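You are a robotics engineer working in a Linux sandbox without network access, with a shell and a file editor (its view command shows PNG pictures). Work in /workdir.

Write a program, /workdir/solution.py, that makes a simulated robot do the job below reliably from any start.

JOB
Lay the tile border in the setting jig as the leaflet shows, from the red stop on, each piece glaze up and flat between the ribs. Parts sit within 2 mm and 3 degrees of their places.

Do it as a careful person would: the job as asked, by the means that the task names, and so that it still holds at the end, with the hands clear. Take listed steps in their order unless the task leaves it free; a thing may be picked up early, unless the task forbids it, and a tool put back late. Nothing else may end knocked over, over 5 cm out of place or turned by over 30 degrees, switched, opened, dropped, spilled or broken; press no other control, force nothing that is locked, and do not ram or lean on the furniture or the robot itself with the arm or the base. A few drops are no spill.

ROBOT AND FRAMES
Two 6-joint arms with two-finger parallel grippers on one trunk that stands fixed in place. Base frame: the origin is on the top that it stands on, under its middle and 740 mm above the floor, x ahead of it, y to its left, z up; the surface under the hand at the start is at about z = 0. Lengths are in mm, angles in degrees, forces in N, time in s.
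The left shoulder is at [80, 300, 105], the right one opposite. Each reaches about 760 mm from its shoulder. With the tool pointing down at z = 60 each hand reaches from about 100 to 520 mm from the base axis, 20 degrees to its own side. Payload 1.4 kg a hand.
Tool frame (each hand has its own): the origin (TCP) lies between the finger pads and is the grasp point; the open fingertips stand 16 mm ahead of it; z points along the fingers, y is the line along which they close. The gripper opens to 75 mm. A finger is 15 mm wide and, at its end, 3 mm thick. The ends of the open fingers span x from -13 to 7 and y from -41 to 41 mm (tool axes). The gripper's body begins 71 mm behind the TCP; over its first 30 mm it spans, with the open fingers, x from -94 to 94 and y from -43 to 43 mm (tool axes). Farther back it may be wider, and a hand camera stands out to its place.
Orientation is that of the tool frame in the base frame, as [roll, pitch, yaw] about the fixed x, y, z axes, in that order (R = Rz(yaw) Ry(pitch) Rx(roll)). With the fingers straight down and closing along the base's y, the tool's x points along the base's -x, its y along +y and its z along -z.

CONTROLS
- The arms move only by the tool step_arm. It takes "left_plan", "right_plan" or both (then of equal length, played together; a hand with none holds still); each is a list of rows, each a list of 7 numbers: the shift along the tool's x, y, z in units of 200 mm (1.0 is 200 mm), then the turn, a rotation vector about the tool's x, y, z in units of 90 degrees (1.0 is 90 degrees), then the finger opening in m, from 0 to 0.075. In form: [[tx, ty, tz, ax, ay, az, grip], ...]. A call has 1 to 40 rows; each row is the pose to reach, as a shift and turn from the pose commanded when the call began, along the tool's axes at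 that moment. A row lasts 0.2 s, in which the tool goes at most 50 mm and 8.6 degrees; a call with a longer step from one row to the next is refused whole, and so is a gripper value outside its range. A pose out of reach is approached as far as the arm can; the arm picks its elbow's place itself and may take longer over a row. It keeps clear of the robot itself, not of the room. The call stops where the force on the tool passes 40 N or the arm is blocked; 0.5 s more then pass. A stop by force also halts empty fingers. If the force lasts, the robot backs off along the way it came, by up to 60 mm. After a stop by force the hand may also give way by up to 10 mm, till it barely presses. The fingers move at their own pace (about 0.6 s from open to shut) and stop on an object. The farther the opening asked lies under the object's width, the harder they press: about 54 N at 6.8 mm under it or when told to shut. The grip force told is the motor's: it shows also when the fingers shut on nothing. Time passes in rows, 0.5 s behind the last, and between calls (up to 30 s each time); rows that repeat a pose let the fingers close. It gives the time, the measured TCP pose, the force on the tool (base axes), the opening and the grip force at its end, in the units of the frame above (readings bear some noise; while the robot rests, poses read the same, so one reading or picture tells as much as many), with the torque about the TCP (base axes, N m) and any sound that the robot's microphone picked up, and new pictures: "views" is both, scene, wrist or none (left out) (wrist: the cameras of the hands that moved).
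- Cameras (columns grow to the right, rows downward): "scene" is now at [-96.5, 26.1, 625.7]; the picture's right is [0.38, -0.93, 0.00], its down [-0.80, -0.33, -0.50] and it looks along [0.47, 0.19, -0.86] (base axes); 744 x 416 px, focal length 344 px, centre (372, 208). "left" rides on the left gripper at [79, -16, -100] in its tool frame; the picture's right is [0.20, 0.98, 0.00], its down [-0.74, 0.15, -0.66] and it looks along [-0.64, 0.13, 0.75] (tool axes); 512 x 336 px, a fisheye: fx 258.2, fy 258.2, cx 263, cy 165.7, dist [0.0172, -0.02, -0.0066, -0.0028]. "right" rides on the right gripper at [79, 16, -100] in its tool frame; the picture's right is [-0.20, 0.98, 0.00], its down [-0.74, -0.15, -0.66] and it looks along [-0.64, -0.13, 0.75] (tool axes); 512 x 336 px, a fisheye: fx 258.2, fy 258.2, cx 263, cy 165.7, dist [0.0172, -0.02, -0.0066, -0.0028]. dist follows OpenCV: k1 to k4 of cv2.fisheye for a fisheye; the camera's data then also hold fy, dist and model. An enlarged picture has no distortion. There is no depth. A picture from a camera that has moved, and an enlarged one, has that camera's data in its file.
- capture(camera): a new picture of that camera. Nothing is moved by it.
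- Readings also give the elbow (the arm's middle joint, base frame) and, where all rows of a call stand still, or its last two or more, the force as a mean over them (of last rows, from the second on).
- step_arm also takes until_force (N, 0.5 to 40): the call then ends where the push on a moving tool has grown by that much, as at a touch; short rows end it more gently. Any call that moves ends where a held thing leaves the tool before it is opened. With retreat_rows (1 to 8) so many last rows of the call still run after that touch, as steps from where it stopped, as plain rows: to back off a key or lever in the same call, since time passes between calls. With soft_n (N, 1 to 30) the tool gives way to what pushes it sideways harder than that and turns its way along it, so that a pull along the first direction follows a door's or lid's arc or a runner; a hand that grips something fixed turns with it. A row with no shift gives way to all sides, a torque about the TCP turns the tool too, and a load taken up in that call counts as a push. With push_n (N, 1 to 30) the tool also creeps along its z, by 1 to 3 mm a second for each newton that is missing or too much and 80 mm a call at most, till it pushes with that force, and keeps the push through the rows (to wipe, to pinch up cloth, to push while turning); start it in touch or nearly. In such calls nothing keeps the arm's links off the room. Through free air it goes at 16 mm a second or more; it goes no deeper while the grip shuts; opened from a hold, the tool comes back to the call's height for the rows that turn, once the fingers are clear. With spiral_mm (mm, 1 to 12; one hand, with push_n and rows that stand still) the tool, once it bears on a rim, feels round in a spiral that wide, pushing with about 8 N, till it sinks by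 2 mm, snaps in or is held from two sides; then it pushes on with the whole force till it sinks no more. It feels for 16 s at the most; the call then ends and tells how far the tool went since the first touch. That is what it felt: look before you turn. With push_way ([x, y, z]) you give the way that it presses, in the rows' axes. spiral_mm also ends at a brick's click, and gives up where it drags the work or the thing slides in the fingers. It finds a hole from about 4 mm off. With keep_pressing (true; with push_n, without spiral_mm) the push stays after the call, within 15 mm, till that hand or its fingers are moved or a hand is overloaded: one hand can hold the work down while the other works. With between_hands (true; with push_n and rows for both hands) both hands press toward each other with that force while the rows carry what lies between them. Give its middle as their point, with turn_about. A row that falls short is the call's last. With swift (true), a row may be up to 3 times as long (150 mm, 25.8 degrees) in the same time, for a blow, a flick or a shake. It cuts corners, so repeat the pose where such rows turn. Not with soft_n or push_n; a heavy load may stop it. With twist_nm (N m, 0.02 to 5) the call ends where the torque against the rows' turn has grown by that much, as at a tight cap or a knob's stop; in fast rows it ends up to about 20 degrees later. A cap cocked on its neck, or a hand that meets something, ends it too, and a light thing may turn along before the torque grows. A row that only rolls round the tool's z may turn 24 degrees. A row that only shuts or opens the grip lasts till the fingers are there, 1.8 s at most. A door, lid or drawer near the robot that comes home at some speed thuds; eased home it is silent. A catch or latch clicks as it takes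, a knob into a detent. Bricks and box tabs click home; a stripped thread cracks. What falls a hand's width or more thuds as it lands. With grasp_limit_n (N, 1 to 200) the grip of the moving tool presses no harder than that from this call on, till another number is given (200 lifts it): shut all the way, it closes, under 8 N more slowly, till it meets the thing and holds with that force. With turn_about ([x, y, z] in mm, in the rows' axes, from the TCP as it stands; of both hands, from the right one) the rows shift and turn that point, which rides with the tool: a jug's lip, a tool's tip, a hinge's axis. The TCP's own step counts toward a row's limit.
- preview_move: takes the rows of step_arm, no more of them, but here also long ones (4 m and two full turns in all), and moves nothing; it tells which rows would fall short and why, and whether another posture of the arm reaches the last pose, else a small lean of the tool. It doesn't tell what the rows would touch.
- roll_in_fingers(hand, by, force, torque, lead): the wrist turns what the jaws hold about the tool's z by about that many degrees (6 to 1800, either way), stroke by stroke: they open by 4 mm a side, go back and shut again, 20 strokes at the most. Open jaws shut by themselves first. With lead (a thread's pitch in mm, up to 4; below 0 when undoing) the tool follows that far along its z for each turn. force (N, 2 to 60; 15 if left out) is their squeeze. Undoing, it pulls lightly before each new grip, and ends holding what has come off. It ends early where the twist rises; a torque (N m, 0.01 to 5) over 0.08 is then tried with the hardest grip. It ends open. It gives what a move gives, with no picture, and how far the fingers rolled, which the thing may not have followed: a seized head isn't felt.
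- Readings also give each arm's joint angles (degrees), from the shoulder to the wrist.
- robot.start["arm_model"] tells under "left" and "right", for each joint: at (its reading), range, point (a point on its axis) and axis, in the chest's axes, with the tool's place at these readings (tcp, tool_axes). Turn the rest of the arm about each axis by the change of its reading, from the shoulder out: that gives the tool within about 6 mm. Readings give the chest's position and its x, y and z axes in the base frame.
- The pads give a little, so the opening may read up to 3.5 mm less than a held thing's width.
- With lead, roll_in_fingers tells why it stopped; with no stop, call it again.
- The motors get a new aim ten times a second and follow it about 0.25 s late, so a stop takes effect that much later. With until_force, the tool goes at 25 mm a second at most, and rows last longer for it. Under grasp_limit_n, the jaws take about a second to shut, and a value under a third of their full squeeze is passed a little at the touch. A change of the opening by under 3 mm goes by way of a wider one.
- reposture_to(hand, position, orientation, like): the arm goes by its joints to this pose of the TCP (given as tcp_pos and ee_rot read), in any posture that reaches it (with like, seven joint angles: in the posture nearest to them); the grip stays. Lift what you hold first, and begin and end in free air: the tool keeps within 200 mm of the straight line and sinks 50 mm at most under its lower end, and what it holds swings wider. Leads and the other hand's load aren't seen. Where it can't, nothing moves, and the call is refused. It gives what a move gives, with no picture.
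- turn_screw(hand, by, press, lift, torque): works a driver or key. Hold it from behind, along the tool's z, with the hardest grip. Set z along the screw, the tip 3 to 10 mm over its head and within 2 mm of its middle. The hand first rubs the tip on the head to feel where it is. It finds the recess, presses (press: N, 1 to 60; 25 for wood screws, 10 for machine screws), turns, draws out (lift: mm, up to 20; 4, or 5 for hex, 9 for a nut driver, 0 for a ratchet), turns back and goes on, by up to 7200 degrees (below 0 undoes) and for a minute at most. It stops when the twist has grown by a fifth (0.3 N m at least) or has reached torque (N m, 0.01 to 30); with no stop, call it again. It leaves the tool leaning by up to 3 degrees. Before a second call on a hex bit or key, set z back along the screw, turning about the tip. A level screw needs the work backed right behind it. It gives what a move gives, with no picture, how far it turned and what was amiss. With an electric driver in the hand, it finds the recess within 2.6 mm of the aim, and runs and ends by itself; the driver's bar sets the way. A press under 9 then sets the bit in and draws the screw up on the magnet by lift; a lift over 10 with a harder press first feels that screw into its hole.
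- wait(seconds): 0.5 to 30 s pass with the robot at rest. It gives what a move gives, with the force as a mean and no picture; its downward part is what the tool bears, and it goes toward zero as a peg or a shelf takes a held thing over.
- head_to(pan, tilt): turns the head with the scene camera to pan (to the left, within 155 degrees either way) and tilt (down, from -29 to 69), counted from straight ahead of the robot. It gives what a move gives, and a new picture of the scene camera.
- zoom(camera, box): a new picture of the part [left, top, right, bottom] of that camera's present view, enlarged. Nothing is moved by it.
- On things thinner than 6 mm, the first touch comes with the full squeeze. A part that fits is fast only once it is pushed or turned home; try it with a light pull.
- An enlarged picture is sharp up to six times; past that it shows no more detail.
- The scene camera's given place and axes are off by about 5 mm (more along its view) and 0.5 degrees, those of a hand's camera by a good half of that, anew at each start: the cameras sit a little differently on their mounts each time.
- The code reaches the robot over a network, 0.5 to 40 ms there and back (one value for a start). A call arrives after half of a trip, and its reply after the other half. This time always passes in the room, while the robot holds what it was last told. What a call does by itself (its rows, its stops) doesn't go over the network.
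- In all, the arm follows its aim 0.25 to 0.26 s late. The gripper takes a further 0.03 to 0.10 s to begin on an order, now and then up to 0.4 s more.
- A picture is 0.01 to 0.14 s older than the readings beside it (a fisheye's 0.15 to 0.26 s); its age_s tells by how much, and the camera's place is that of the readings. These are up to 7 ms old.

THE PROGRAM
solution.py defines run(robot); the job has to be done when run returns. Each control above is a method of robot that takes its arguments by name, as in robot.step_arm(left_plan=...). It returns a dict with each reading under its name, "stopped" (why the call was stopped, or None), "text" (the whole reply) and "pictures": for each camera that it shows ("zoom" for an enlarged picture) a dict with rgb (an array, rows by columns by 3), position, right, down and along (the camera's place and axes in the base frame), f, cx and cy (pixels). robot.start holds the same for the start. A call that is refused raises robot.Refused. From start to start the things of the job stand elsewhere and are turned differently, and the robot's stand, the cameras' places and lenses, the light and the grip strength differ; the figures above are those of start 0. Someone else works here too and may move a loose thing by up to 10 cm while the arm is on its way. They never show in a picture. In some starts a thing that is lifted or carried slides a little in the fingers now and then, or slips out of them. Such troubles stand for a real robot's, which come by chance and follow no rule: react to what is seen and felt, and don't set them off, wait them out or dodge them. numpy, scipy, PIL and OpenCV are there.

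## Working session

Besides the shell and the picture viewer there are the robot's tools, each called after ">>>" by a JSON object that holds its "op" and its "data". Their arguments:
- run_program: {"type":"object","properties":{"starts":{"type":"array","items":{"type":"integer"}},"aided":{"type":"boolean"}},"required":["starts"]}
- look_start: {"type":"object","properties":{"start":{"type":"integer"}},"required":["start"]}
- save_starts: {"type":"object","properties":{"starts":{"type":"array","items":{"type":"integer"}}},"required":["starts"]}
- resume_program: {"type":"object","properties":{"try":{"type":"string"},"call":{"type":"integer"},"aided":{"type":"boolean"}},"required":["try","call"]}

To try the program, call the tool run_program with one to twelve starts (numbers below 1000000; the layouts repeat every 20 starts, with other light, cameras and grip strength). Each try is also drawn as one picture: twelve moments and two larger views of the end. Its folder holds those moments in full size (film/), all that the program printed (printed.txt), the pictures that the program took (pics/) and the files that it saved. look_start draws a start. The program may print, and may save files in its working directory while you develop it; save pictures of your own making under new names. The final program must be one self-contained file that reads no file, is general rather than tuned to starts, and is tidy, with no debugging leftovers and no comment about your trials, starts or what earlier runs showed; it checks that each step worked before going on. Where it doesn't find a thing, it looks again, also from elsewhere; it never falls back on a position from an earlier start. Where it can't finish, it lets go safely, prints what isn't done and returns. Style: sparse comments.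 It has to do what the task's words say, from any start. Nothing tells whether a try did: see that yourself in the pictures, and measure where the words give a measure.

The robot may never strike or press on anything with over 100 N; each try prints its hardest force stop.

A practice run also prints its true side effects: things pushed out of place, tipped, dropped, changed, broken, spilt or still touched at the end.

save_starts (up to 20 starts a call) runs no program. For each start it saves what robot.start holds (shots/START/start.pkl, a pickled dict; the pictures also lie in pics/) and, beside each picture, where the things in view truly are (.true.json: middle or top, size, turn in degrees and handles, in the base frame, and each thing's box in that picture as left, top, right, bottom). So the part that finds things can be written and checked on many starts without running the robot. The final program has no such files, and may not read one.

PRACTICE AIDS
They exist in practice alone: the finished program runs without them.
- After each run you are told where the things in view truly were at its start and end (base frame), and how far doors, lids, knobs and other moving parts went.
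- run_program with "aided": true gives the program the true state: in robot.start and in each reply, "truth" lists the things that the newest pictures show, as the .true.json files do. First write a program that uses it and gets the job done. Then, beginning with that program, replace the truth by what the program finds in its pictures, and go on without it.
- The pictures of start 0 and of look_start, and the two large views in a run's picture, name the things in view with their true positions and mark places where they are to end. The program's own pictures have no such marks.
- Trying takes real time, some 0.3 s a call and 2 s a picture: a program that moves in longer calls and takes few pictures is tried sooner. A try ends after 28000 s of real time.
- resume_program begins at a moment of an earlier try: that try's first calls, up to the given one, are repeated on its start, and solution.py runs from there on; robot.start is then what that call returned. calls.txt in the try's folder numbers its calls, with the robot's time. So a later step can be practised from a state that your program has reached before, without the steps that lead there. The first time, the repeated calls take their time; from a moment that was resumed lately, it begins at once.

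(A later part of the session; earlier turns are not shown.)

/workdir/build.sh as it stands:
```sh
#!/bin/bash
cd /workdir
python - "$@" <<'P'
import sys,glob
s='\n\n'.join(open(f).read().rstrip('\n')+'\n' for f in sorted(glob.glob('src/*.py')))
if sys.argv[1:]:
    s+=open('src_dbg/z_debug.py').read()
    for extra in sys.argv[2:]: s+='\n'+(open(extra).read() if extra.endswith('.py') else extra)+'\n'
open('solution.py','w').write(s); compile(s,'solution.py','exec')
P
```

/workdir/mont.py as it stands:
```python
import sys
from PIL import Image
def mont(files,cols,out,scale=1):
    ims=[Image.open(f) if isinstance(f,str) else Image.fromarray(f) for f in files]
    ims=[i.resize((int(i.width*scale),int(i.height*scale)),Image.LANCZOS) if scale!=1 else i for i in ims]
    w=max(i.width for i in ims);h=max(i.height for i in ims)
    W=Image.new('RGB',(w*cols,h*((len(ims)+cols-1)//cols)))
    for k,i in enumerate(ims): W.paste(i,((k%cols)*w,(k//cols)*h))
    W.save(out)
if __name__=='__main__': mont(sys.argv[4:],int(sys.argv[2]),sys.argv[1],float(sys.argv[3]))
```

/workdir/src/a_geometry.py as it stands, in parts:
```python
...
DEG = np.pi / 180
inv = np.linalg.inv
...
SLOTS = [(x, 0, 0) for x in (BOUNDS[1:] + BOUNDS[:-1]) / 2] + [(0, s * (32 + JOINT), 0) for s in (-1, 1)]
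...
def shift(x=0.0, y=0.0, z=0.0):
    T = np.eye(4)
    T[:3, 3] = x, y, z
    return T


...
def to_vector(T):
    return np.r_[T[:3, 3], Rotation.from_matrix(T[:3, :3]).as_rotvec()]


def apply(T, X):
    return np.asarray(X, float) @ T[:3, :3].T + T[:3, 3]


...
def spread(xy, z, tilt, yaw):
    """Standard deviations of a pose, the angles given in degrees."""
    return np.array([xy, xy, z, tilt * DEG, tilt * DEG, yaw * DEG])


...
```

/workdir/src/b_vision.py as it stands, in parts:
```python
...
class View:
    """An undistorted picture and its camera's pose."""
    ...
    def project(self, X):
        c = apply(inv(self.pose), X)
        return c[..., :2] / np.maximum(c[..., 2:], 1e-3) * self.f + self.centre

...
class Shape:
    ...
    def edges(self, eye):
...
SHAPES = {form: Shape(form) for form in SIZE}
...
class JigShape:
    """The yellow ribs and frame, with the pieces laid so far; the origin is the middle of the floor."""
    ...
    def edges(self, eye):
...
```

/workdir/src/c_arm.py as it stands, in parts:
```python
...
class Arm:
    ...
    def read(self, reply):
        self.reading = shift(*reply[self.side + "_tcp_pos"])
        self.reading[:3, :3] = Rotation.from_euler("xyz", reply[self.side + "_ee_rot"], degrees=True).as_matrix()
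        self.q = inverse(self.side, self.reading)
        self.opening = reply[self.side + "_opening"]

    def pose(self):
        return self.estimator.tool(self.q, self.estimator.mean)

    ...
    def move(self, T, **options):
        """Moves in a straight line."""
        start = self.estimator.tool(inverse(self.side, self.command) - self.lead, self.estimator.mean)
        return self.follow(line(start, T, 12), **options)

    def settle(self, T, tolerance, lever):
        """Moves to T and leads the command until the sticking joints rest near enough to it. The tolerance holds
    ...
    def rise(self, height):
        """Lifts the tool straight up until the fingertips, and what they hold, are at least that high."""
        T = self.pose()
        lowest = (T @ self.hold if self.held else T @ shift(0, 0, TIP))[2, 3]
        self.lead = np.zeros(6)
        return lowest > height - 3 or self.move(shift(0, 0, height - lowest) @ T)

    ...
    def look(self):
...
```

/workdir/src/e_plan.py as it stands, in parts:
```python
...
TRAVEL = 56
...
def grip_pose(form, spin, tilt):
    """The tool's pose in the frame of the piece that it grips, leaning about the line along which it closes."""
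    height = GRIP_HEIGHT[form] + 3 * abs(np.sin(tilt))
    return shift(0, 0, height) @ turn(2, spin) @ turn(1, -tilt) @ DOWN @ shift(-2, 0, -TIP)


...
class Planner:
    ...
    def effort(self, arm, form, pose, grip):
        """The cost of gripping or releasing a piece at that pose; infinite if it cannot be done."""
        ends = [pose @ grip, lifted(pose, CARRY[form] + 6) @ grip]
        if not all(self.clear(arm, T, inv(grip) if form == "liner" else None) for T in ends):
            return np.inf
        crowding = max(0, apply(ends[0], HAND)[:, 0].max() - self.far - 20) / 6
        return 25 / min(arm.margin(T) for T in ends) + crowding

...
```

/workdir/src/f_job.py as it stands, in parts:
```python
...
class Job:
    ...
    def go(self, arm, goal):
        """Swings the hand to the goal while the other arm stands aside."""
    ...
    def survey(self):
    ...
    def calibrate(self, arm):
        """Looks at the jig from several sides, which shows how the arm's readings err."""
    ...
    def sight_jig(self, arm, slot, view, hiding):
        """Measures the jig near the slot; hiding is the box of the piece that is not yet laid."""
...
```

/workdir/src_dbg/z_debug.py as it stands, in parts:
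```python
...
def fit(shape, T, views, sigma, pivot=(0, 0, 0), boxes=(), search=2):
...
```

```bash
cd /workdir && cat runs/015_start0/printed.txt | cut -c1-200 | head -75; cd runs/015_start0 && python ../../mont.py /workdir/v/m.png 3 1 h013.jpg h014.jpg h015.jpg h016.jpg h017.jpg h018.jpg
```

```text
[20] survey jig [266.59 212.45] -90 far 422 black liner 267,-181,4; black liner 268,-126,4; white narrow 237,-54,4; white square 170,-50,4; white square 267,622,4; grey square 361,630,4; green square 
[50]    fit#1 jig sup 0.92/225 [-2.76  4.5  -3.22 -1.52 -0.3  -1.45]
[62]    fit#2 jig sup 0.99/153 [ 3.67 -4.33 -1.83 -0.7   0.35  0.11]
[70]    fit#3 jig sup 1.00/226 [ 6.46  2.98 -1.07 -0.29 -0.22  0.01]
[74]    fit#4 jig sup 1.00/156 [ 0.22  0.26 -0.24  0.07  0.06 -0.07]
[78]    fit#5 jig sup 1.00/148 [ 0.95  0.32 -0.32  0.07 -0.13  0.11]
[86]    fit#6 jig sup 1.00/138 [-1.58 -1.07  0.12 -0.05  0.35  0.21]
[86] mount before [ 0.95 -1.04 -6.65]
[86] locate_camera True [ 1.61 -1.33 -6.28]
[86] calibrated left mount [ 1.61 -1.33 -6.28] offs [-0.07  0.26 -0.2  -1.33  0.73  1.25] jig [274.17 210.43  22.01]
[113]    fit#7 jig sup 0.95/259 [-0.36 -5.42 14.26 -1.31  2.86 -0.85]
[119]    fit#8 jig sup 0.99/210 [-1.87 -2.56 -1.63  0.32 -0.48 -0.15]
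[123]    fit#9 jig sup 1.00/164 [-2.81 -0.   -0.54  0.27  0.24  0.1 ]
[126]    fit#10 jig sup 1.00/158 [ 0.65  0.77  0.27  0.01  0.03 -0.2 ]
[132]    fit#11 jig sup 1.00/281 [ 0.31  1.53  0.72 -0.13  0.14 -0.16]
[136]    fit#12 jig sup 0.99/201 [ 0.01  1.18  0.84 -0.18  0.17 -0.08]
[136] mount before [-1.6   0.42  7.08]
[136] locate_camera True [-2.15  2.13  6.47]
[136] calibrated right mount [-2.15  2.13  6.47] offs [ 0.36  0.07  0.39  1.25 -2.18  0.64] jig [265.18 208.62  22.02]
[136] PICK call 48 left blue narrow [171.28 545.78   4.  ] spin 0 tilt 0
[156]    fit#13 narrow sup 0.93/71 [ 9.   -5.52 -3.4  -0.01 -0.07  0.  ]
[159]    fit#14 narrow sup 0.90/71 [ 0.73  0.43 -1.47 -0.02 -0.03 -0.05]
[162]   settle True 2 [ 0.32 -0.22  0.75  0.05  0.23  0.02]
[163]   settle True 1 [ 0.3   0.23 -0.78 -0.14 -0.07 -0.07]
[165] grasped 46.9 hold [-0.28  0.    0.78  0.    0.    0.  ]
[170]    fit#15 narrow sup 0.93/56 [ 1.25  0.19  0.33  0.18 -0.78 -0.16]
[170]    fit#15 jig sup 1.00/75 [-1.14 -2.35  0.25  0.04  0.23  0.27]
[170]    fit#15 narrow sup 0.93/56 [ 0.08  0.02 -0.09  0.07 -0.14  0.02]
[170]   inspect [ 0.7  -3.33 23.86  0.22 -0.77 -0.4 ] tips 6.0 TRUE blue narrow tile [1.4 3. ] z[50.0, 62.0] tilt 1
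[172]    fit#16 narrow sup 0.91/56 [ 0.11  0.01 -0.27  0.1   0.19  0.04]
[172]    fit#16 jig sup 1.00/70 [-0.85 -0.17  0.11  0.01  0.19  0.23]
[172]    fit#16 narrow sup 0.93/55 [ 0.07  0.   -0.11  0.07 -0.03  0.05]
[172]   inspect [ 0.43 -2.62  9.05 -1.07 -0.66 -0.3 ] tips 6.4 TRUE blue narrow tile [2.4 2. ] z[35.0, 48.0] tilt 1
[174]   settle True 1 [-0.03 -0.2   0.29 -0.14 -0.06 -0.1 ]
[175]   sink 1 [-0.37 -0.06  0.55 -0.12  0.   -0.06]
[175]    fit#17 narrow sup 0.62/55 [ 0.   -0.02  0.08  0.03 -0.12  0.  ]
[175]    fit#17 jig sup 1.00/63 [-0.32 -0.05  0.13  0.01  0.17 -0.01]
[175]    fit#17 narrow sup 0.62/55 [-0.02  0.    0.03  0.01  0.02  0.01]
[175]   inspect [ 0.09 -0.11 -0.16  0.16 -0.1   0.08] tips 6.3 TRUE blue narrow tile [2.4 0. ] z[26.0, 38.0] tilt 1
[180]    fit#18 jig sup 0.97/66 [ 0.11 -0.15  0.    0.03  0.22  0.01]
[180]    fit#18 narrow sup 0.82/51 [ 0.83  0.32  1.16 -0.27 -1.69 -0.18]
[182] LAID 0 [ -0.83  -0.32   0.     0.     0.   179.83] TRUE blue narrow tile [2.4 0. ] z[22.0, 38.0] tilt 11
[182] PICK call 74 left white square [266.74 621.55   4.  ] spin 90 tilt 0
[186]    fit#19 square sup 0.99/87 [-0.28 -5.61  3.02 -0.16 -0.03  0.05]
[189]    fit#20 square sup 0.92/87 [ 0.2  -1.28  0.27 -0.18  0.08 -0.16]
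[191]   settle True 1 [-1.39  0.71  0.09 -0.02  0.02  0.13]
[193]   settle True 2 [-0.37  0.25 -0.72  0.08  0.03  0.13]
[195] grasped 47.4 hold [0.36 0.   0.72 0.   0.   0.  ]
[201]    fit#21 square sup 0.96/67 [-0.37 -0.27  1.94  3.11  0.14  0.06]
[201]    fit#21 jig sup 1.00/74 [ 1.29 -0.04  0.19 -0.01  0.11 -0.29]
[201]    fit#21 square sup 0.94/67 [-0.06 -0.13  0.29 -0.06  0.22  0.07]
[201]   inspect [ 0.14  2.79 25.03  3.01  0.4   0.73] tips 3.9 TRUE white square tile [-2.5  0. ] z[46.0, 59.0] tilt 0
[203]    fit#22 square sup 0.99/67 [-0.01 -0.27 -0.76 -3.77 -0.32  0.03]
[203]    fit#22 jig sup 0.83/84 [-1.04  0.18 -0.18 -0.01  0.08  0.14]
[203]    fit#22 square sup 0.99/67 [ 0.01  0.02 -0.04 -0.05 -0.09 -0.02]
[203]   inspect [ 2.06  0.74  8.75 -2.93 -1.8   0.06] tips 4.9 TRUE white square tile [-0.5  2. ] z[30.0, 45.0] tilt 3
[205]   settle True 2 [-0.21  0.41  0.52  0.05  0.1  -0.  ]
[207]   sink 1 [ 0.09  0.1  -0.14  0.05 -0.25  0.09]
[207]    fit#23 square sup 0.99/68 [-0.    0.08 -0.21 -0.18  0.12  0.03]
[207]    fit#23 jig sup 0.86/78 [ 0.56  0.09  0.2  -0.03  0.13 -0.16]
[207]    fit#23 square sup 0.99/68 [-0.02  0.03 -0.04  0.02  0.07  0.03]
[207]   inspect [-0.15  0.76  0.01  0.1   0.13  0.13] tips 5.1 TRUE white square tile [-0.5  0. ] z[22.0, 35.0] tilt 1
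[212]    fit#24 jig sup 0.85/82 [-0.69 -0.18  0.18  0.01  0.21  0.1 ]
[212]    fit#24 square sup 0.99/67 [-0.14  0.37 -0.32 -1.64  0.2   0.05]
[213] LAID 1 [-0.37 -0.14  0.    0.    0.   90.05] TRUE white square tile [-0.5  0. ] z[22.0, 34.0] tilt 0
Not laid: []
[221] calls 98 looks 24 real 302 cpu 40
```

View /workdir/v/m.png

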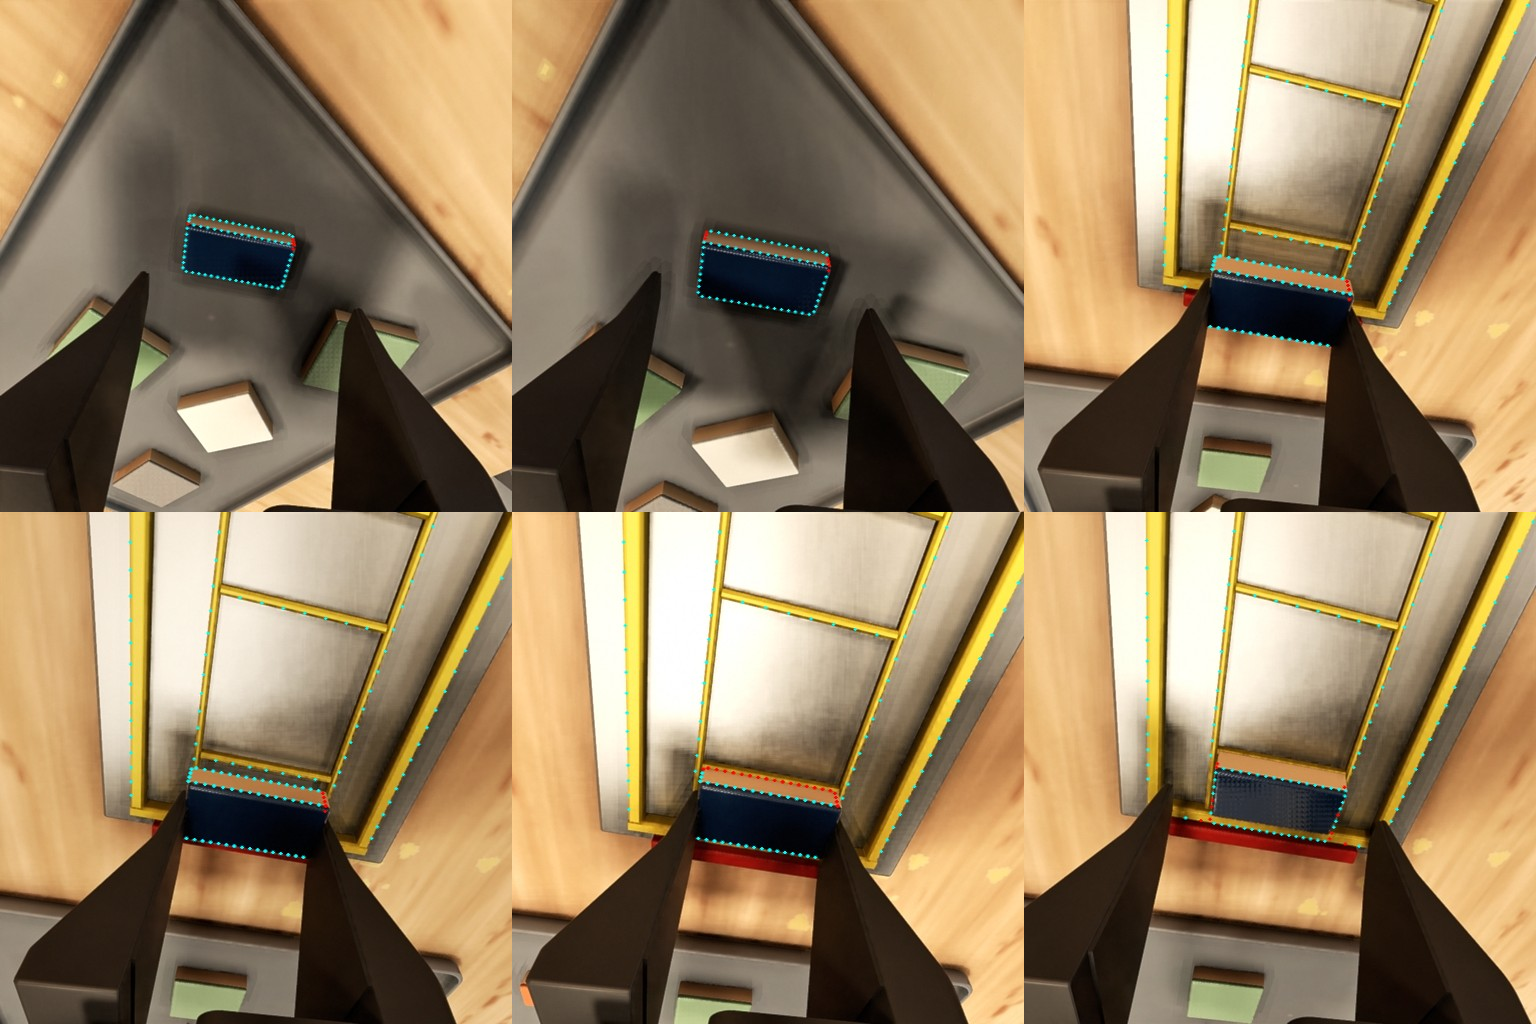

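```bash
cd /workdir && cat > lib.py <<'E'
import sys,pickle,time,glob
exec('\n'.join(open(f).read() for f in sorted(glob.glob('/workdir/src/*.py'))))
from mont import mont
np.set_printoptions(precision=2,suppress=True,linewidth=170)
def pv(T):
    v=to_vector(T); return np.r_[v[:3],v[3:]/DEG]
def load(run):
    L,F,S=pickle.load(open(f'/workdir/runs/{run}/log.pkl','rb'))[:3]; return {l['num']:l for l in L},F,S
def mkview(l,pose=None):
    v=View(dict(rgb=l['rgb'],f=l['f'],cx=l['centre'][0],cy=l['centre'][1]),pose if pose is not None else l['pose'] if 'pose' in l else l['tool']@l['mount'])
    if 'blocked' in l: v.blocked=np.unpackbits(l['blocked']).reshape(v.blocked.shape)
    return v
def crop(v,X,pad=20,k=4,pts=(),gamma=1):
    u=v.project(X); a=np.maximum(u.min(0).astype(int)-pad,0); b=u.max(0).astype(int)+pad
    im=(255*(v.rgb[a[1]:b[1],a[0]:b[0]]/255)**gamma).astype('uint8'); im=cv2.resize(im,None,fx=k,fy=k,interpolation=cv2.INTER_CUBIC)
    for P,c in zip(pts,[(0,255,255),(255,0,255),(0,255,0)]):
        for p in (v.project(P)-a)*k-.5: cv2.circle(im,tuple((p*16).astype(int)),20,c,-1,cv2.LINE_AA,4)
    return im
def epts(shape,T,v): return apply(T,shape.edges(apply(inv(T),v.pose[:3,3]))[:,:3])
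E
python - <<'E'
exec(open('/workdir/lib.py').read())
L,F,S=load('015_start0'); ims=[]
for n,dz in ((14,4),(16,4),(20,0),(22,0)):
    f=[f for f in F if f[0]==n and f[1]!='jig'][-1]; v=mkview(L[n],f[4]); T=f[-1]; e=v.pose[:3,3]; c=apply(T,(0,0,9))
    T2=shift(*((e-c)*dz/(e-c)[2]))@T; sh=SHAPES[f[1]]
    ims.append(crop(v,epts(sh,T,v),12,4.6,[epts(sh,T,v),epts(sh,T2,v)],.6))
mont(ims,2,'v/m.png',1)
E
```

```text
(no output)
```

View /workdir/v/m.png

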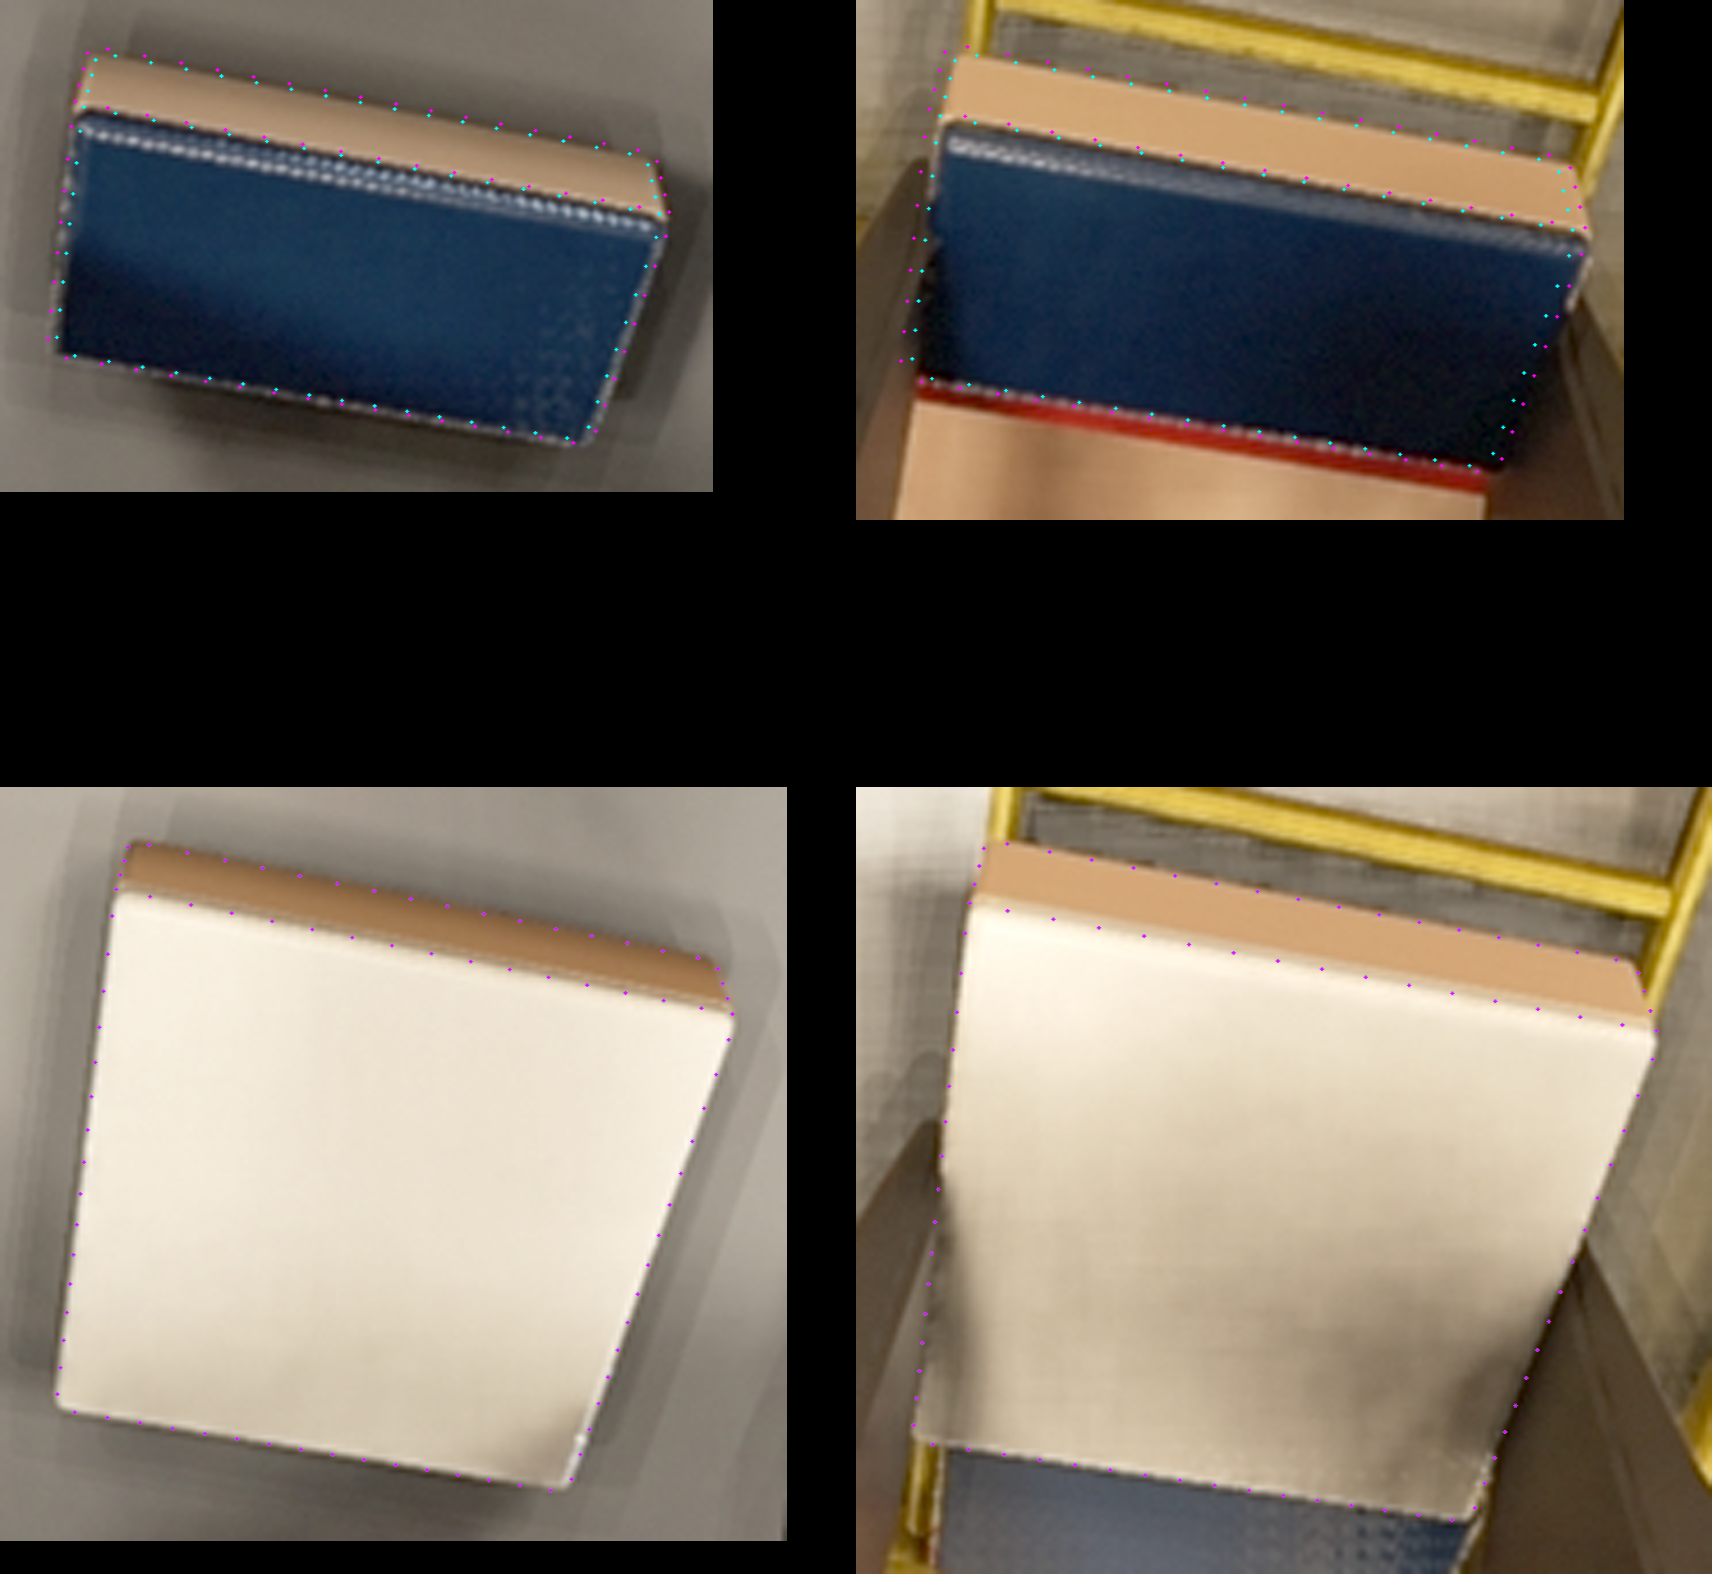

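```bash
cd /workdir && cat > exp11.py <<'E'
VERBOSE=False
def _run(robot):
    job=Job(robot); job.survey()
    arm=job.arms[0 if job.jig[1,3]>0 else 1]; job.calibrate(arm)
    for slot in (1,5):
        opts=[(job.planner.effort(arm,'square',job.jig@shift(*SLOTS[slot]),g),g) for g in [grip_pose('square',s*np.pi/2,0) for s in range(4)]]
        g=min(opts,key=lambda o:o[0])[1]; g=shift(0,0,-5.5)@g
        arm.grip=25; job.go(arm,arm.jig@shift(*SLOTS[slot])@shift(0,0,35)@g)
        nothing=(shift(0,0,-500),(1,1,1))
        job.sight_jig(arm,slot,arm.look(),nothing); arm.settle(arm.jig@shift(*SLOTS[slot])@shift(0,0,8)@g,1,20)
        job.sight_jig(arm,slot,arm.look(),nothing); J=arm.jig@shift(*SLOTS[slot]); arm.lead*=0
        for z in (4,1,-2,-5,-8,-12,5.5):
            free=arm.move(J@shift(0,0,z)@g,until_force=25); r=robot.wait(seconds=.5); arm.read(r)
            v=arm.look(); F=fit(JigShape(),arm.jig,[v],spread(2,2,1,1),SLOTS[slot],search=1)
            P(slot,'cmd',z,free,'read',pv(inv(J)@arm.pose()@inv(g)),'seen',pv(inv(F.pose@shift(*SLOTS[slot]))@arm.pose()@inv(g))[:5],'F',np.array(r[arm.side+'_ft_force']))
        arm.rise(TRAVEL)
E
./build.sh dbg exp11.py
```

```text
(no output)
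```

>>> {"op": "run_program", "data": {"starts": [0,6,9], "aided": true}}

```text
start 0: the program ran to its end; ended at 141 s after 85 calls; force stops 0; side effects: none; picture: runs/016_start0/film.png
truly, at the start (base frame, mm): setting jig middle [270.0, 210.0, 16.0], turned -90.0 degrees; blue narrow tile middle [176.0, 543.0, 10.0], turned 31.0 degrees; white square tile middle [271.0, 617.0, 10.0], turned -117.0 degrees; orange narrow tile middle [371.0, -56.0, 10.0], turned -89.0 degrees; green square tile middle [179.0, 635.0, 10.0], turned 26.0 degrees; orange narrow tile middle [366.0, 526.0, 10.0], turned -92.0 degrees; white square tile middle [171.0, -54.0, 10.0], turned -94.0 degrees; blue narrow tile middle [301.0, -54.0, 10.0], turned -87.0 degrees; green square tile middle [271.0, 531.0, 10.0], turned -91.0 degrees; black pencil liner middle [269.0, -131.0, 15.0], turned -1.0 degrees; black pencil liner middle [268.0, -185.0, 15.0], turned -1.0 degrees; tile border leaflet middle [590.0, 255.0, 133.0], turned -91.0 degrees; red t-shirt middle [570.0, -181.0, 34.0]; grey trim tray middle [270.0, -119.0, 7.0], turned -91.0 degrees; white narrow tile middle [237.0, -58.0, 10.0], turned -1.0 degrees; grey tile tray middle [271.0, 581.0, 7.0], turned -90.0 degrees
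truly, at the end (base frame, mm): setting jig middle [270.0, 210.0, 16.0], turned -90.0 degrees; white square tile middle [271.0, 617.0, 10.0], turned -117.0 degrees; orange narrow tile middle [371.0, -56.0, 10.0], turned -89.0 degrees; orange narrow tile middle [366.0, 526.0, 10.0], turned -92.0 degrees; white square tile middle [171.0, -54.0, 10.0], turned -94.0 degrees; blue narrow tile middle [301.0, -54.0, 10.0], turned -87.0 degrees; green square tile middle [271.0, 531.0, 10.0], turned -91.0 degrees; black pencil liner middle [269.0, -131.0, 15.0], turned -1.0 degrees; black pencil liner middle [268.0, -185.0, 15.0], turned -1.0 degrees; white narrow tile middle [237.0, -58.0, 10.0], turned -1.0 degrees; grey trim tray middle [270.0, -119.0, 7.0], turned -91.0 degrees; tile border leaflet middle [590.0, 255.0, 133.0], turned -91.0 degrees; grey tile tray middle [271.0, 581.0, 7.0], turned -90.0 degrees
[20] survey jig [266.56 212.43] -90 far 422 black liner 267,-181,4; black liner 268,-127,4; white narrow 236,-54,4; white square 170,-50,4; white square 267,621,4; grey square 361,630,4; green square 267,535,4; orange narrow 370,-52,4; green square 174,639,4; blue narrow 300,-50,4; orange narrow 362,531,4; blue narrow 171,546,4
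[86] mount before [ 0.99 -1.18 -6.68]
[86] locate_camera True [ 1.69 -1.26 -6.42]
[86] calibrated left mount [ 1.69 -1.26 -6.42] offs [-0.08  0.26 -0.18 -1.34  0.74  1.31] jig [274.12 210.44  22.01]
[98] 1 cmd 4 True read [ 0.5  -0.48  5.27  0.22 -0.16  0.18] seen [ 0.38 -0.65  5.23  0.14 -0.17] F [-0.4 -0.1  0.2]
[100] 1 cmd 1 True read [ 0.41  0.35  1.97  0.22 -0.16  0.08] seen [ 0.36  0.24  2.01  0.17 -0.14] F [-0.6  0.   0.8]
[103] 1 cmd -2 True read [ 0.51  0.07  0.27  0.22 -0.16  0.08] seen [ 0.37 -0.04  0.42  0.21 -0.14] F [-0.1  0.1  2.6]
[105] 1 cmd -5 True read [ 0.21  0.19  0.18  0.32 -0.17  0.18] seen [ 0.37 -0.04  0.4   0.22 -0.13] F [2.1 0.7 4.7]
[107] 1 cmd -8 True read [ 0.31  0.29  0.08  0.32 -0.16  0.08] seen [ 0.35 -0.03  0.38  0.23 -0.13] F [ 0.7 -0.9  7.5]
[110] 1 cmd -12 True read [ 0.39  0.29 -0.02  0.32 -0.07  0.08] seen [ 0.35  0.01  0.36  0.23 -0.08] F [ 1.2 -0.6  9.3]
[112] 1 cmd 5.5 True read [ 0.5  -1.79  4.3  -0.37 -0.15  0.08] seen [ 0.45 -1.59  4.11 -0.34 -0.16] F [ 1.1 -0.2 -0.2]
[125] 5 cmd 4 True read [ 0.23  0.01  4.95  0.08 -0.3   0.13] seen [ 0.02 -0.11  4.82  0.27  0.16] F [ 0.8 -0.3  0.2]
[128] 5 cmd 1 True read [ 0.13 -0.06  2.05  0.08 -0.3   0.13] seen [0.16 0.02 2.06 0.3  0.01] F [-0.4  0.1  0.4]
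[130] 5 cmd -2 True read [ 0.23 -0.15  0.74  0.08 -0.29  0.03] seen [-0.08 -0.24  0.68  0.33  0.04] F [0.7 0.1 1.8]
[132] 5 cmd -5 True read [ 0.43 -0.13  0.65  0.18 -0.3   0.03] seen [-0.07 -0.24  0.65  0.37  0.1 ] F [ 1.  -1.5  4.4]
[134] 5 cmd -8 True read [ 0.23 -0.03  0.56  0.18 -0.3   0.03] seen [-0.07 -0.23  0.67  0.4   0.24] F [ 0.5 -1.7  8. ]
[137] 5 cmd -12 True read [ 0.23 -0.    0.47  0.28 -0.3   0.04] seen [-0.07 -0.21  0.72  0.46  0.09] F [ 1.2 -2.1  9.7]
[139] 5 cmd 5.5 True read [-0.44 -1.12  4.11 -0.1   0.1   0.04] seen [-0.58 -1.01  3.94  0.12  0.46] F [ 0.1 -0.2 -0.3]
[141] calls 85 looks 24 real 229 cpu 28

start 6: the program ran to its end; ended at 139 s after 83 calls; force stops 0; side effects: none; picture: runs/016_start6/film.png
truly, at the start (base frame, mm): setting jig middle [370.0, -280.0, 16.0], turned 167.0 degrees; blue narrow tile middle [249.0, 36.0, 10.0], turned -90.0 degrees; white square tile middle [333.0, 156.0, 10.0], turned 49.0 degrees; orange narrow tile middle [449.0, -476.0, 10.0], turned 20.0 degrees; green square tile middle [254.0, 136.0, 10.0], turned -88.0 degrees; orange narrow tile middle [424.0, 23.0, 10.0], turned 33.0 degrees; white square tile middle [260.0, -493.0, 10.0], turned -88.0 degrees; blue narrow tile middle [389.0, -477.0, 10.0], turned -81.0 degrees; green square tile middle [334.0, 31.0, 10.0], turned 0.0 degrees; black pencil liner middle [367.0, -557.0, 15.0], turned 5.0 degrees; black pencil liner middle [372.0, -611.0, 15.0], turned 5.0 degrees; grey square tile middle [443.0, 127.0, 10.0], turned -96.0 degrees; white narrow tile middle [326.0, -489.0, 10.0], turned 5.0 degrees; grey trim tray middle [366.0, -545.0, 7.0], turned -85.0 degrees; grey tile tray middle [346.0, 86.0, 7.0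], turned -93.0 degrees; yellow t-shirt middle [660.0, 151.0, 34.0]
truly, at the end (base frame, mm): setting jig middle [370.0, -280.0, 16.0], turned 167.0 degrees; blue narrow tile middle [249.0, 36.0, 10.0], turned -90.0 degrees; white square tile middle [333.0, 156.0, 10.0], turned 49.0 degrees; orange narrow tile middle [449.0, -476.0, 10.0], turned 20.0 degrees; green square tile middle [254.0, 136.0, 10.0], turned -88.0 degrees; orange narrow tile middle [424.0, 23.0, 10.0], turned 33.0 degrees; blue narrow tile middle [389.0, -477.0, 10.0], turned -81.0 degrees; green square tile middle [334.0, 31.0, 10.0], turned 0.0 degrees; black pencil liner middle [367.0, -557.0, 15.0], turned 5.0 degrees; black pencil liner middle [372.0, -611.0, 15.0], turned 5.0 degrees; white narrow tile middle [326.0, -489.0, 10.0], turned 5.0 degrees; grey trim tray middle [366.0, -545.0, 7.0], turned -85.0 degrees; tile border leaflet middle [681.0, -273.0, 133.0], turned -93.0 degrees; grey tile tray middle [346.0, 86.0, 7.0], turned -93.0 degrees; grey square tile middle [443.0, 127.0, 10.0], turned -96.0 degrees
[20] survey jig [ 368.49 -280.6 ] 167 far 548 black liner 369,-615,4; black liner 364,-561,4; white narrow 324,-491,4; white square 331,155,4; white square 257,-495,4; green square 331,28,4; grey square 442,125,4; green square 250,134,4; orange narrow 423,21,4; blue narrow 387,-479,4; orange narrow 448,-478,4; blue narrow 245,33,4
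[84] mount before [-1.79  1.22 -2.31]
[84] locate_camera True [-2.56  1.39 -1.95]
[84] calibrated right mount [-2.56  1.39 -1.95] offs [-0.21 -0.03  0.31  1.02  0.95  1.82] jig [ 365.12 -279.83   21.99]
[93] 1 cmd 4 True read [-0.27 -0.39  4.81  0.18  0.19  0.05] seen [-0.42 -0.18  4.7   0.38  0.23] F [ 0.  -0.1  0.8]
[95] 1 cmd 1 True read [-0.44 -0.52  2.42  0.18  0.19  0.05] seen [-0.62 -0.19  2.42  0.36  0.27] F [0.1 1.3 0.5]
[97] 1 cmd -2 True read [-0.35 -0.49  0.41  0.18  0.29  0.05] seen [-0.29 -0.15  0.56  0.3   0.29] F [1.  0.8 3.2]
[100] 1 cmd -5 True read [-0.38 -0.43  0.31  0.08  0.3   0.05] seen [-0.3  -0.15  0.57  0.27  0.29] F [2.1 0.7 4.3]
[102] 1 cmd -8 True read [-0.42 -0.24  0.12  0.08  0.3   0.05] seen [-0.31 -0.15  0.57  0.17  0.31] F [ 2.2 -1.   5.5]
[104] 1 cmd -12 True read [-0.39 -0.87 -0.08 -0.02  0.3   0.04] seen [-0.33 -0.16  0.57  0.1   0.31] F [ 2.2 -0.2  7. ]
[107] 1 cmd 5.5 True read [ 0.36 -0.39  4.05  0.07  0.    0.04] seen [ 0.18 -0.09  3.99  0.15  0.04] F [-1.5  0.8 -0.7]
[123] 5 cmd 4 True read [-0.82 -0.05  5.21  0.06  0.23  0.06] seen [-0.7  -0.34  5.17  0.26  0.2 ] F [-0.3 -0.4  0. ]
[126] 5 cmd 1 True read [-1.06 -0.39  2.02  0.07  0.23  0.06] seen [-1.16 -0.64  2.19  0.23  0.29] F [0.2 0.  0.1]
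[128] 5 cmd -2 True read [-0.54  0.04  0.62  0.07  0.23 -0.04] seen [-0.5  -0.27  0.92  0.27  0.24] F [0.4 0.8 2.5]
[130] 5 cmd -5 True read [-0.66  0.12  0.42  0.07  0.23 -0.04] seen [-0.51 -0.28  0.91  0.27  0.25] F [0.1 1.1 4.7]
[132] 5 cmd -8 True read [-0.56 -0.15  0.3  -0.02  0.53  0.06] seen [-0.5  -0.29  0.97  0.16  0.49] F [0.8 1.1 6.5]
[135] 5 cmd -12 True read [-0.64 -0.23 -0.09  0.08  0.52 -0.04] seen [-0.52 -0.31  0.97  0.3   0.62] F [ 0.4  0.1 10.7]
[138] 5 cmd 5.5 True read [ 1.46  1.09  3.55  0.25 -0.17 -0.04] seen [ 1.54  0.23  3.56  0.5  -0.06] F [-0.3  1.3 -0.8]
[139] calls 83 looks 24 real 230 cpu 28

start 9: the program ran to its end; ended at 145 s after 85 calls; force stops 0; side effects: none; picture: runs/016_start9/film.png
truly, at the start (base frame, mm): setting jig middle [382.0, 190.0, 16.0], turned 28.0 degrees; blue narrow tile middle [279.0, 502.0, 10.0], turned -88.0 degrees; white square tile middle [397.0, 615.0, 10.0], turned 70.0 degrees; orange narrow tile middle [475.0, -46.0, 10.0], turned -88.0 degrees; green square tile middle [282.0, 602.0, 10.0], turned -86.0 degrees; orange narrow tile middle [472.0, 481.0, 10.0], turned -68.0 degrees; white square tile middle [275.0, -49.0, 10.0], turned -93.0 degrees; blue narrow tile middle [405.0, -46.0, 10.0], turned -86.0 degrees; green square tile middle [374.0, 504.0, 10.0], turned -92.0 degrees; black pencil liner middle [375.0, -123.0, 15.0], turned 0.0 degrees; black pencil liner middle [375.0, -177.0, 15.0], turned 0.0 degrees; grey tile tray middle [376.0, 554.0, 7.0], turned -91.0 degrees; grey trim tray middle [375.0, -111.0, 7.0], turned -90.0 degrees; white narrow tile middle [341.0, -51.0, 10.0], turned 0.0 degrees; grey square tile middle [472.0, 597.0, 10.0], turned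 -94.0 degrees; red t-shirt middle [670.0, -181.0, 34.0]
truly, at the end (base frame, mm): setting jig middle [382.0, 190.0, 16.0], turned 28.0 degrees; blue narrow tile middle [279.0, 502.0, 10.0], turned -88.0 degrees; white square tile middle [397.0, 615.0, 10.0], turned 70.0 degrees; orange narrow tile middle [475.0, -46.0, 10.0], turned -88.0 degrees; green square tile middle [282.0, 602.0, 10.0], turned -86.0 degrees; white square tile middle [275.0, -49.0, 10.0], turned -93.0 degrees; blue narrow tile middle [405.0, -46.0, 10.0], turned -86.0 degrees; black pencil liner middle [375.0, -123.0, 15.0], turned 0.0 degrees; black pencil liner middle [375.0, -177.0, 15.0], turned 0.0 degrees; tile border leaflet middle [683.0, 173.0, 133.0], turned -91.0 degrees; white narrow tile middle [341.0, -51.0, 10.0], turned 0.0 degrees; grey trim tray middle [375.0, -111.0, 7.0], turned -90.0 degrees; grey tile tray middle [376.0, 554.0, 7.0], turned -91.0 degrees; grey square tile middle [472.0, 597.0, 10.0], turned -94.0 degrees
[19] survey jig [378.52 189.35] 29 far 557 black liner 372,-174,4; black liner 372,-120,4; white square 271,-47,4; white narrow 336,-48,4; blue narrow 400,-43,4; orange narrow 470,-43,4
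[87] mount before [-0.6   0.14  3.34]
[87] locate_camera True [-0.32  0.9   3.06]
[87] calibrated left mount [-0.32  0.9   3.06] offs [ 0.33  0.11  0.57  1.56 -1.16 -2.17] jig [374.39 190.    22.01]
[102] 1 cmd 4 True read [-0.27 -0.21  4.32  0.06 -0.05 -0.05] seen [-0.25 -0.07  4.59 -0.15 -0.  ] F [-0.3  0.5  0.2]
[105] 1 cmd 1 True read [-0.11 -0.79  3.2  -0.14 -0.06 -0.05] seen [ 0.08 -0.52  3.19 -0.23 -0.07] F [-0.6 -0.8 -0.6]
[107] 1 cmd -2 True read [-0.32 -0.54  0.51 -0.14 -0.06 -0.05] seen [-0.07 -0.33  0.85 -0.24 -0.01] F [-0.3  0.4  0.7]
[109] 1 cmd -5 True read [-0.8  -0.82  0.41 -0.14 -0.06 -0.15] seen [-0.08 -0.36  0.83 -0.25 -0.01] F [ 0.7 -0.2  4.2]
[112] 1 cmd -8 True read [-0.86 -0.93  0.39 -0.24 -0.07 -0.05] seen [-0.08 -0.43  0.83 -0.35 -0.04] F [ 1.7 -0.8  6.2]
[114] 1 cmd -12 True read [-0.58 -0.81  0.1  -0.34  0.03 -0.05] seen [-0.06 -0.45  0.86 -0.46  0.1 ] F [ 1.  -1.1  9.4]
[117] 1 cmd 5.5 True read [-1.28  0.63  3.81  0.23  0.35 -0.03] seen [-0.97  0.87  3.74  0.08  0.42] F [-0.8  0.2  0.4]
[129] 5 cmd 4 True read [ 0.3  -0.22  6.63 -0.16 -0.09  0.14] seen [ 0.51 -0.1   6.79  0.05 -0.  ] F [ 0.6 -0.6 -0.3]
[131] 5 cmd 1 True read [-0.32  0.14  3.73 -0.16 -0.09  0.14] seen [0.   0.47 3.91 0.11 0.01] F [ 0.  -0.6  0.8]
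[133] 5 cmd -2 True read [-0.21 -0.32  0.93 -0.15 -0.19  0.14] seen [ 0.35  0.18  1.24  0.06 -0.04] F [-0.1  0.3  0.3]
[136] 5 cmd -5 True read [ 0.22 -0.59  0.52 -0.25 -0.19  0.14] seen [ 0.46  0.05  0.85  0.08 -0.04] F [-0.1 -0.5  2.6]
[138] 5 cmd -8 True read [ 0.18 -0.67  0.42 -0.25 -0.19  0.14] seen [ 0.46  0.05  0.84  0.06 -0.05] F [ 1.6 -0.8  4.2]
[140] 5 cmd -12 True read [ 0.31 -0.63  0.22 -0.25 -0.19  0.14] seen [ 0.46  0.05  0.84  0.05 -0.07] F [ 1.3 -0.6  6.6]
[143] 5 cmd 5.5 True read [-0.2  -0.01  5.26  0.04  0.02  0.14] seen [0.18 0.34 5.36 0.27 0.17] F [-0.5  0.  -0.8]
[145] calls 85 looks 24 real 229 cpu 27
```

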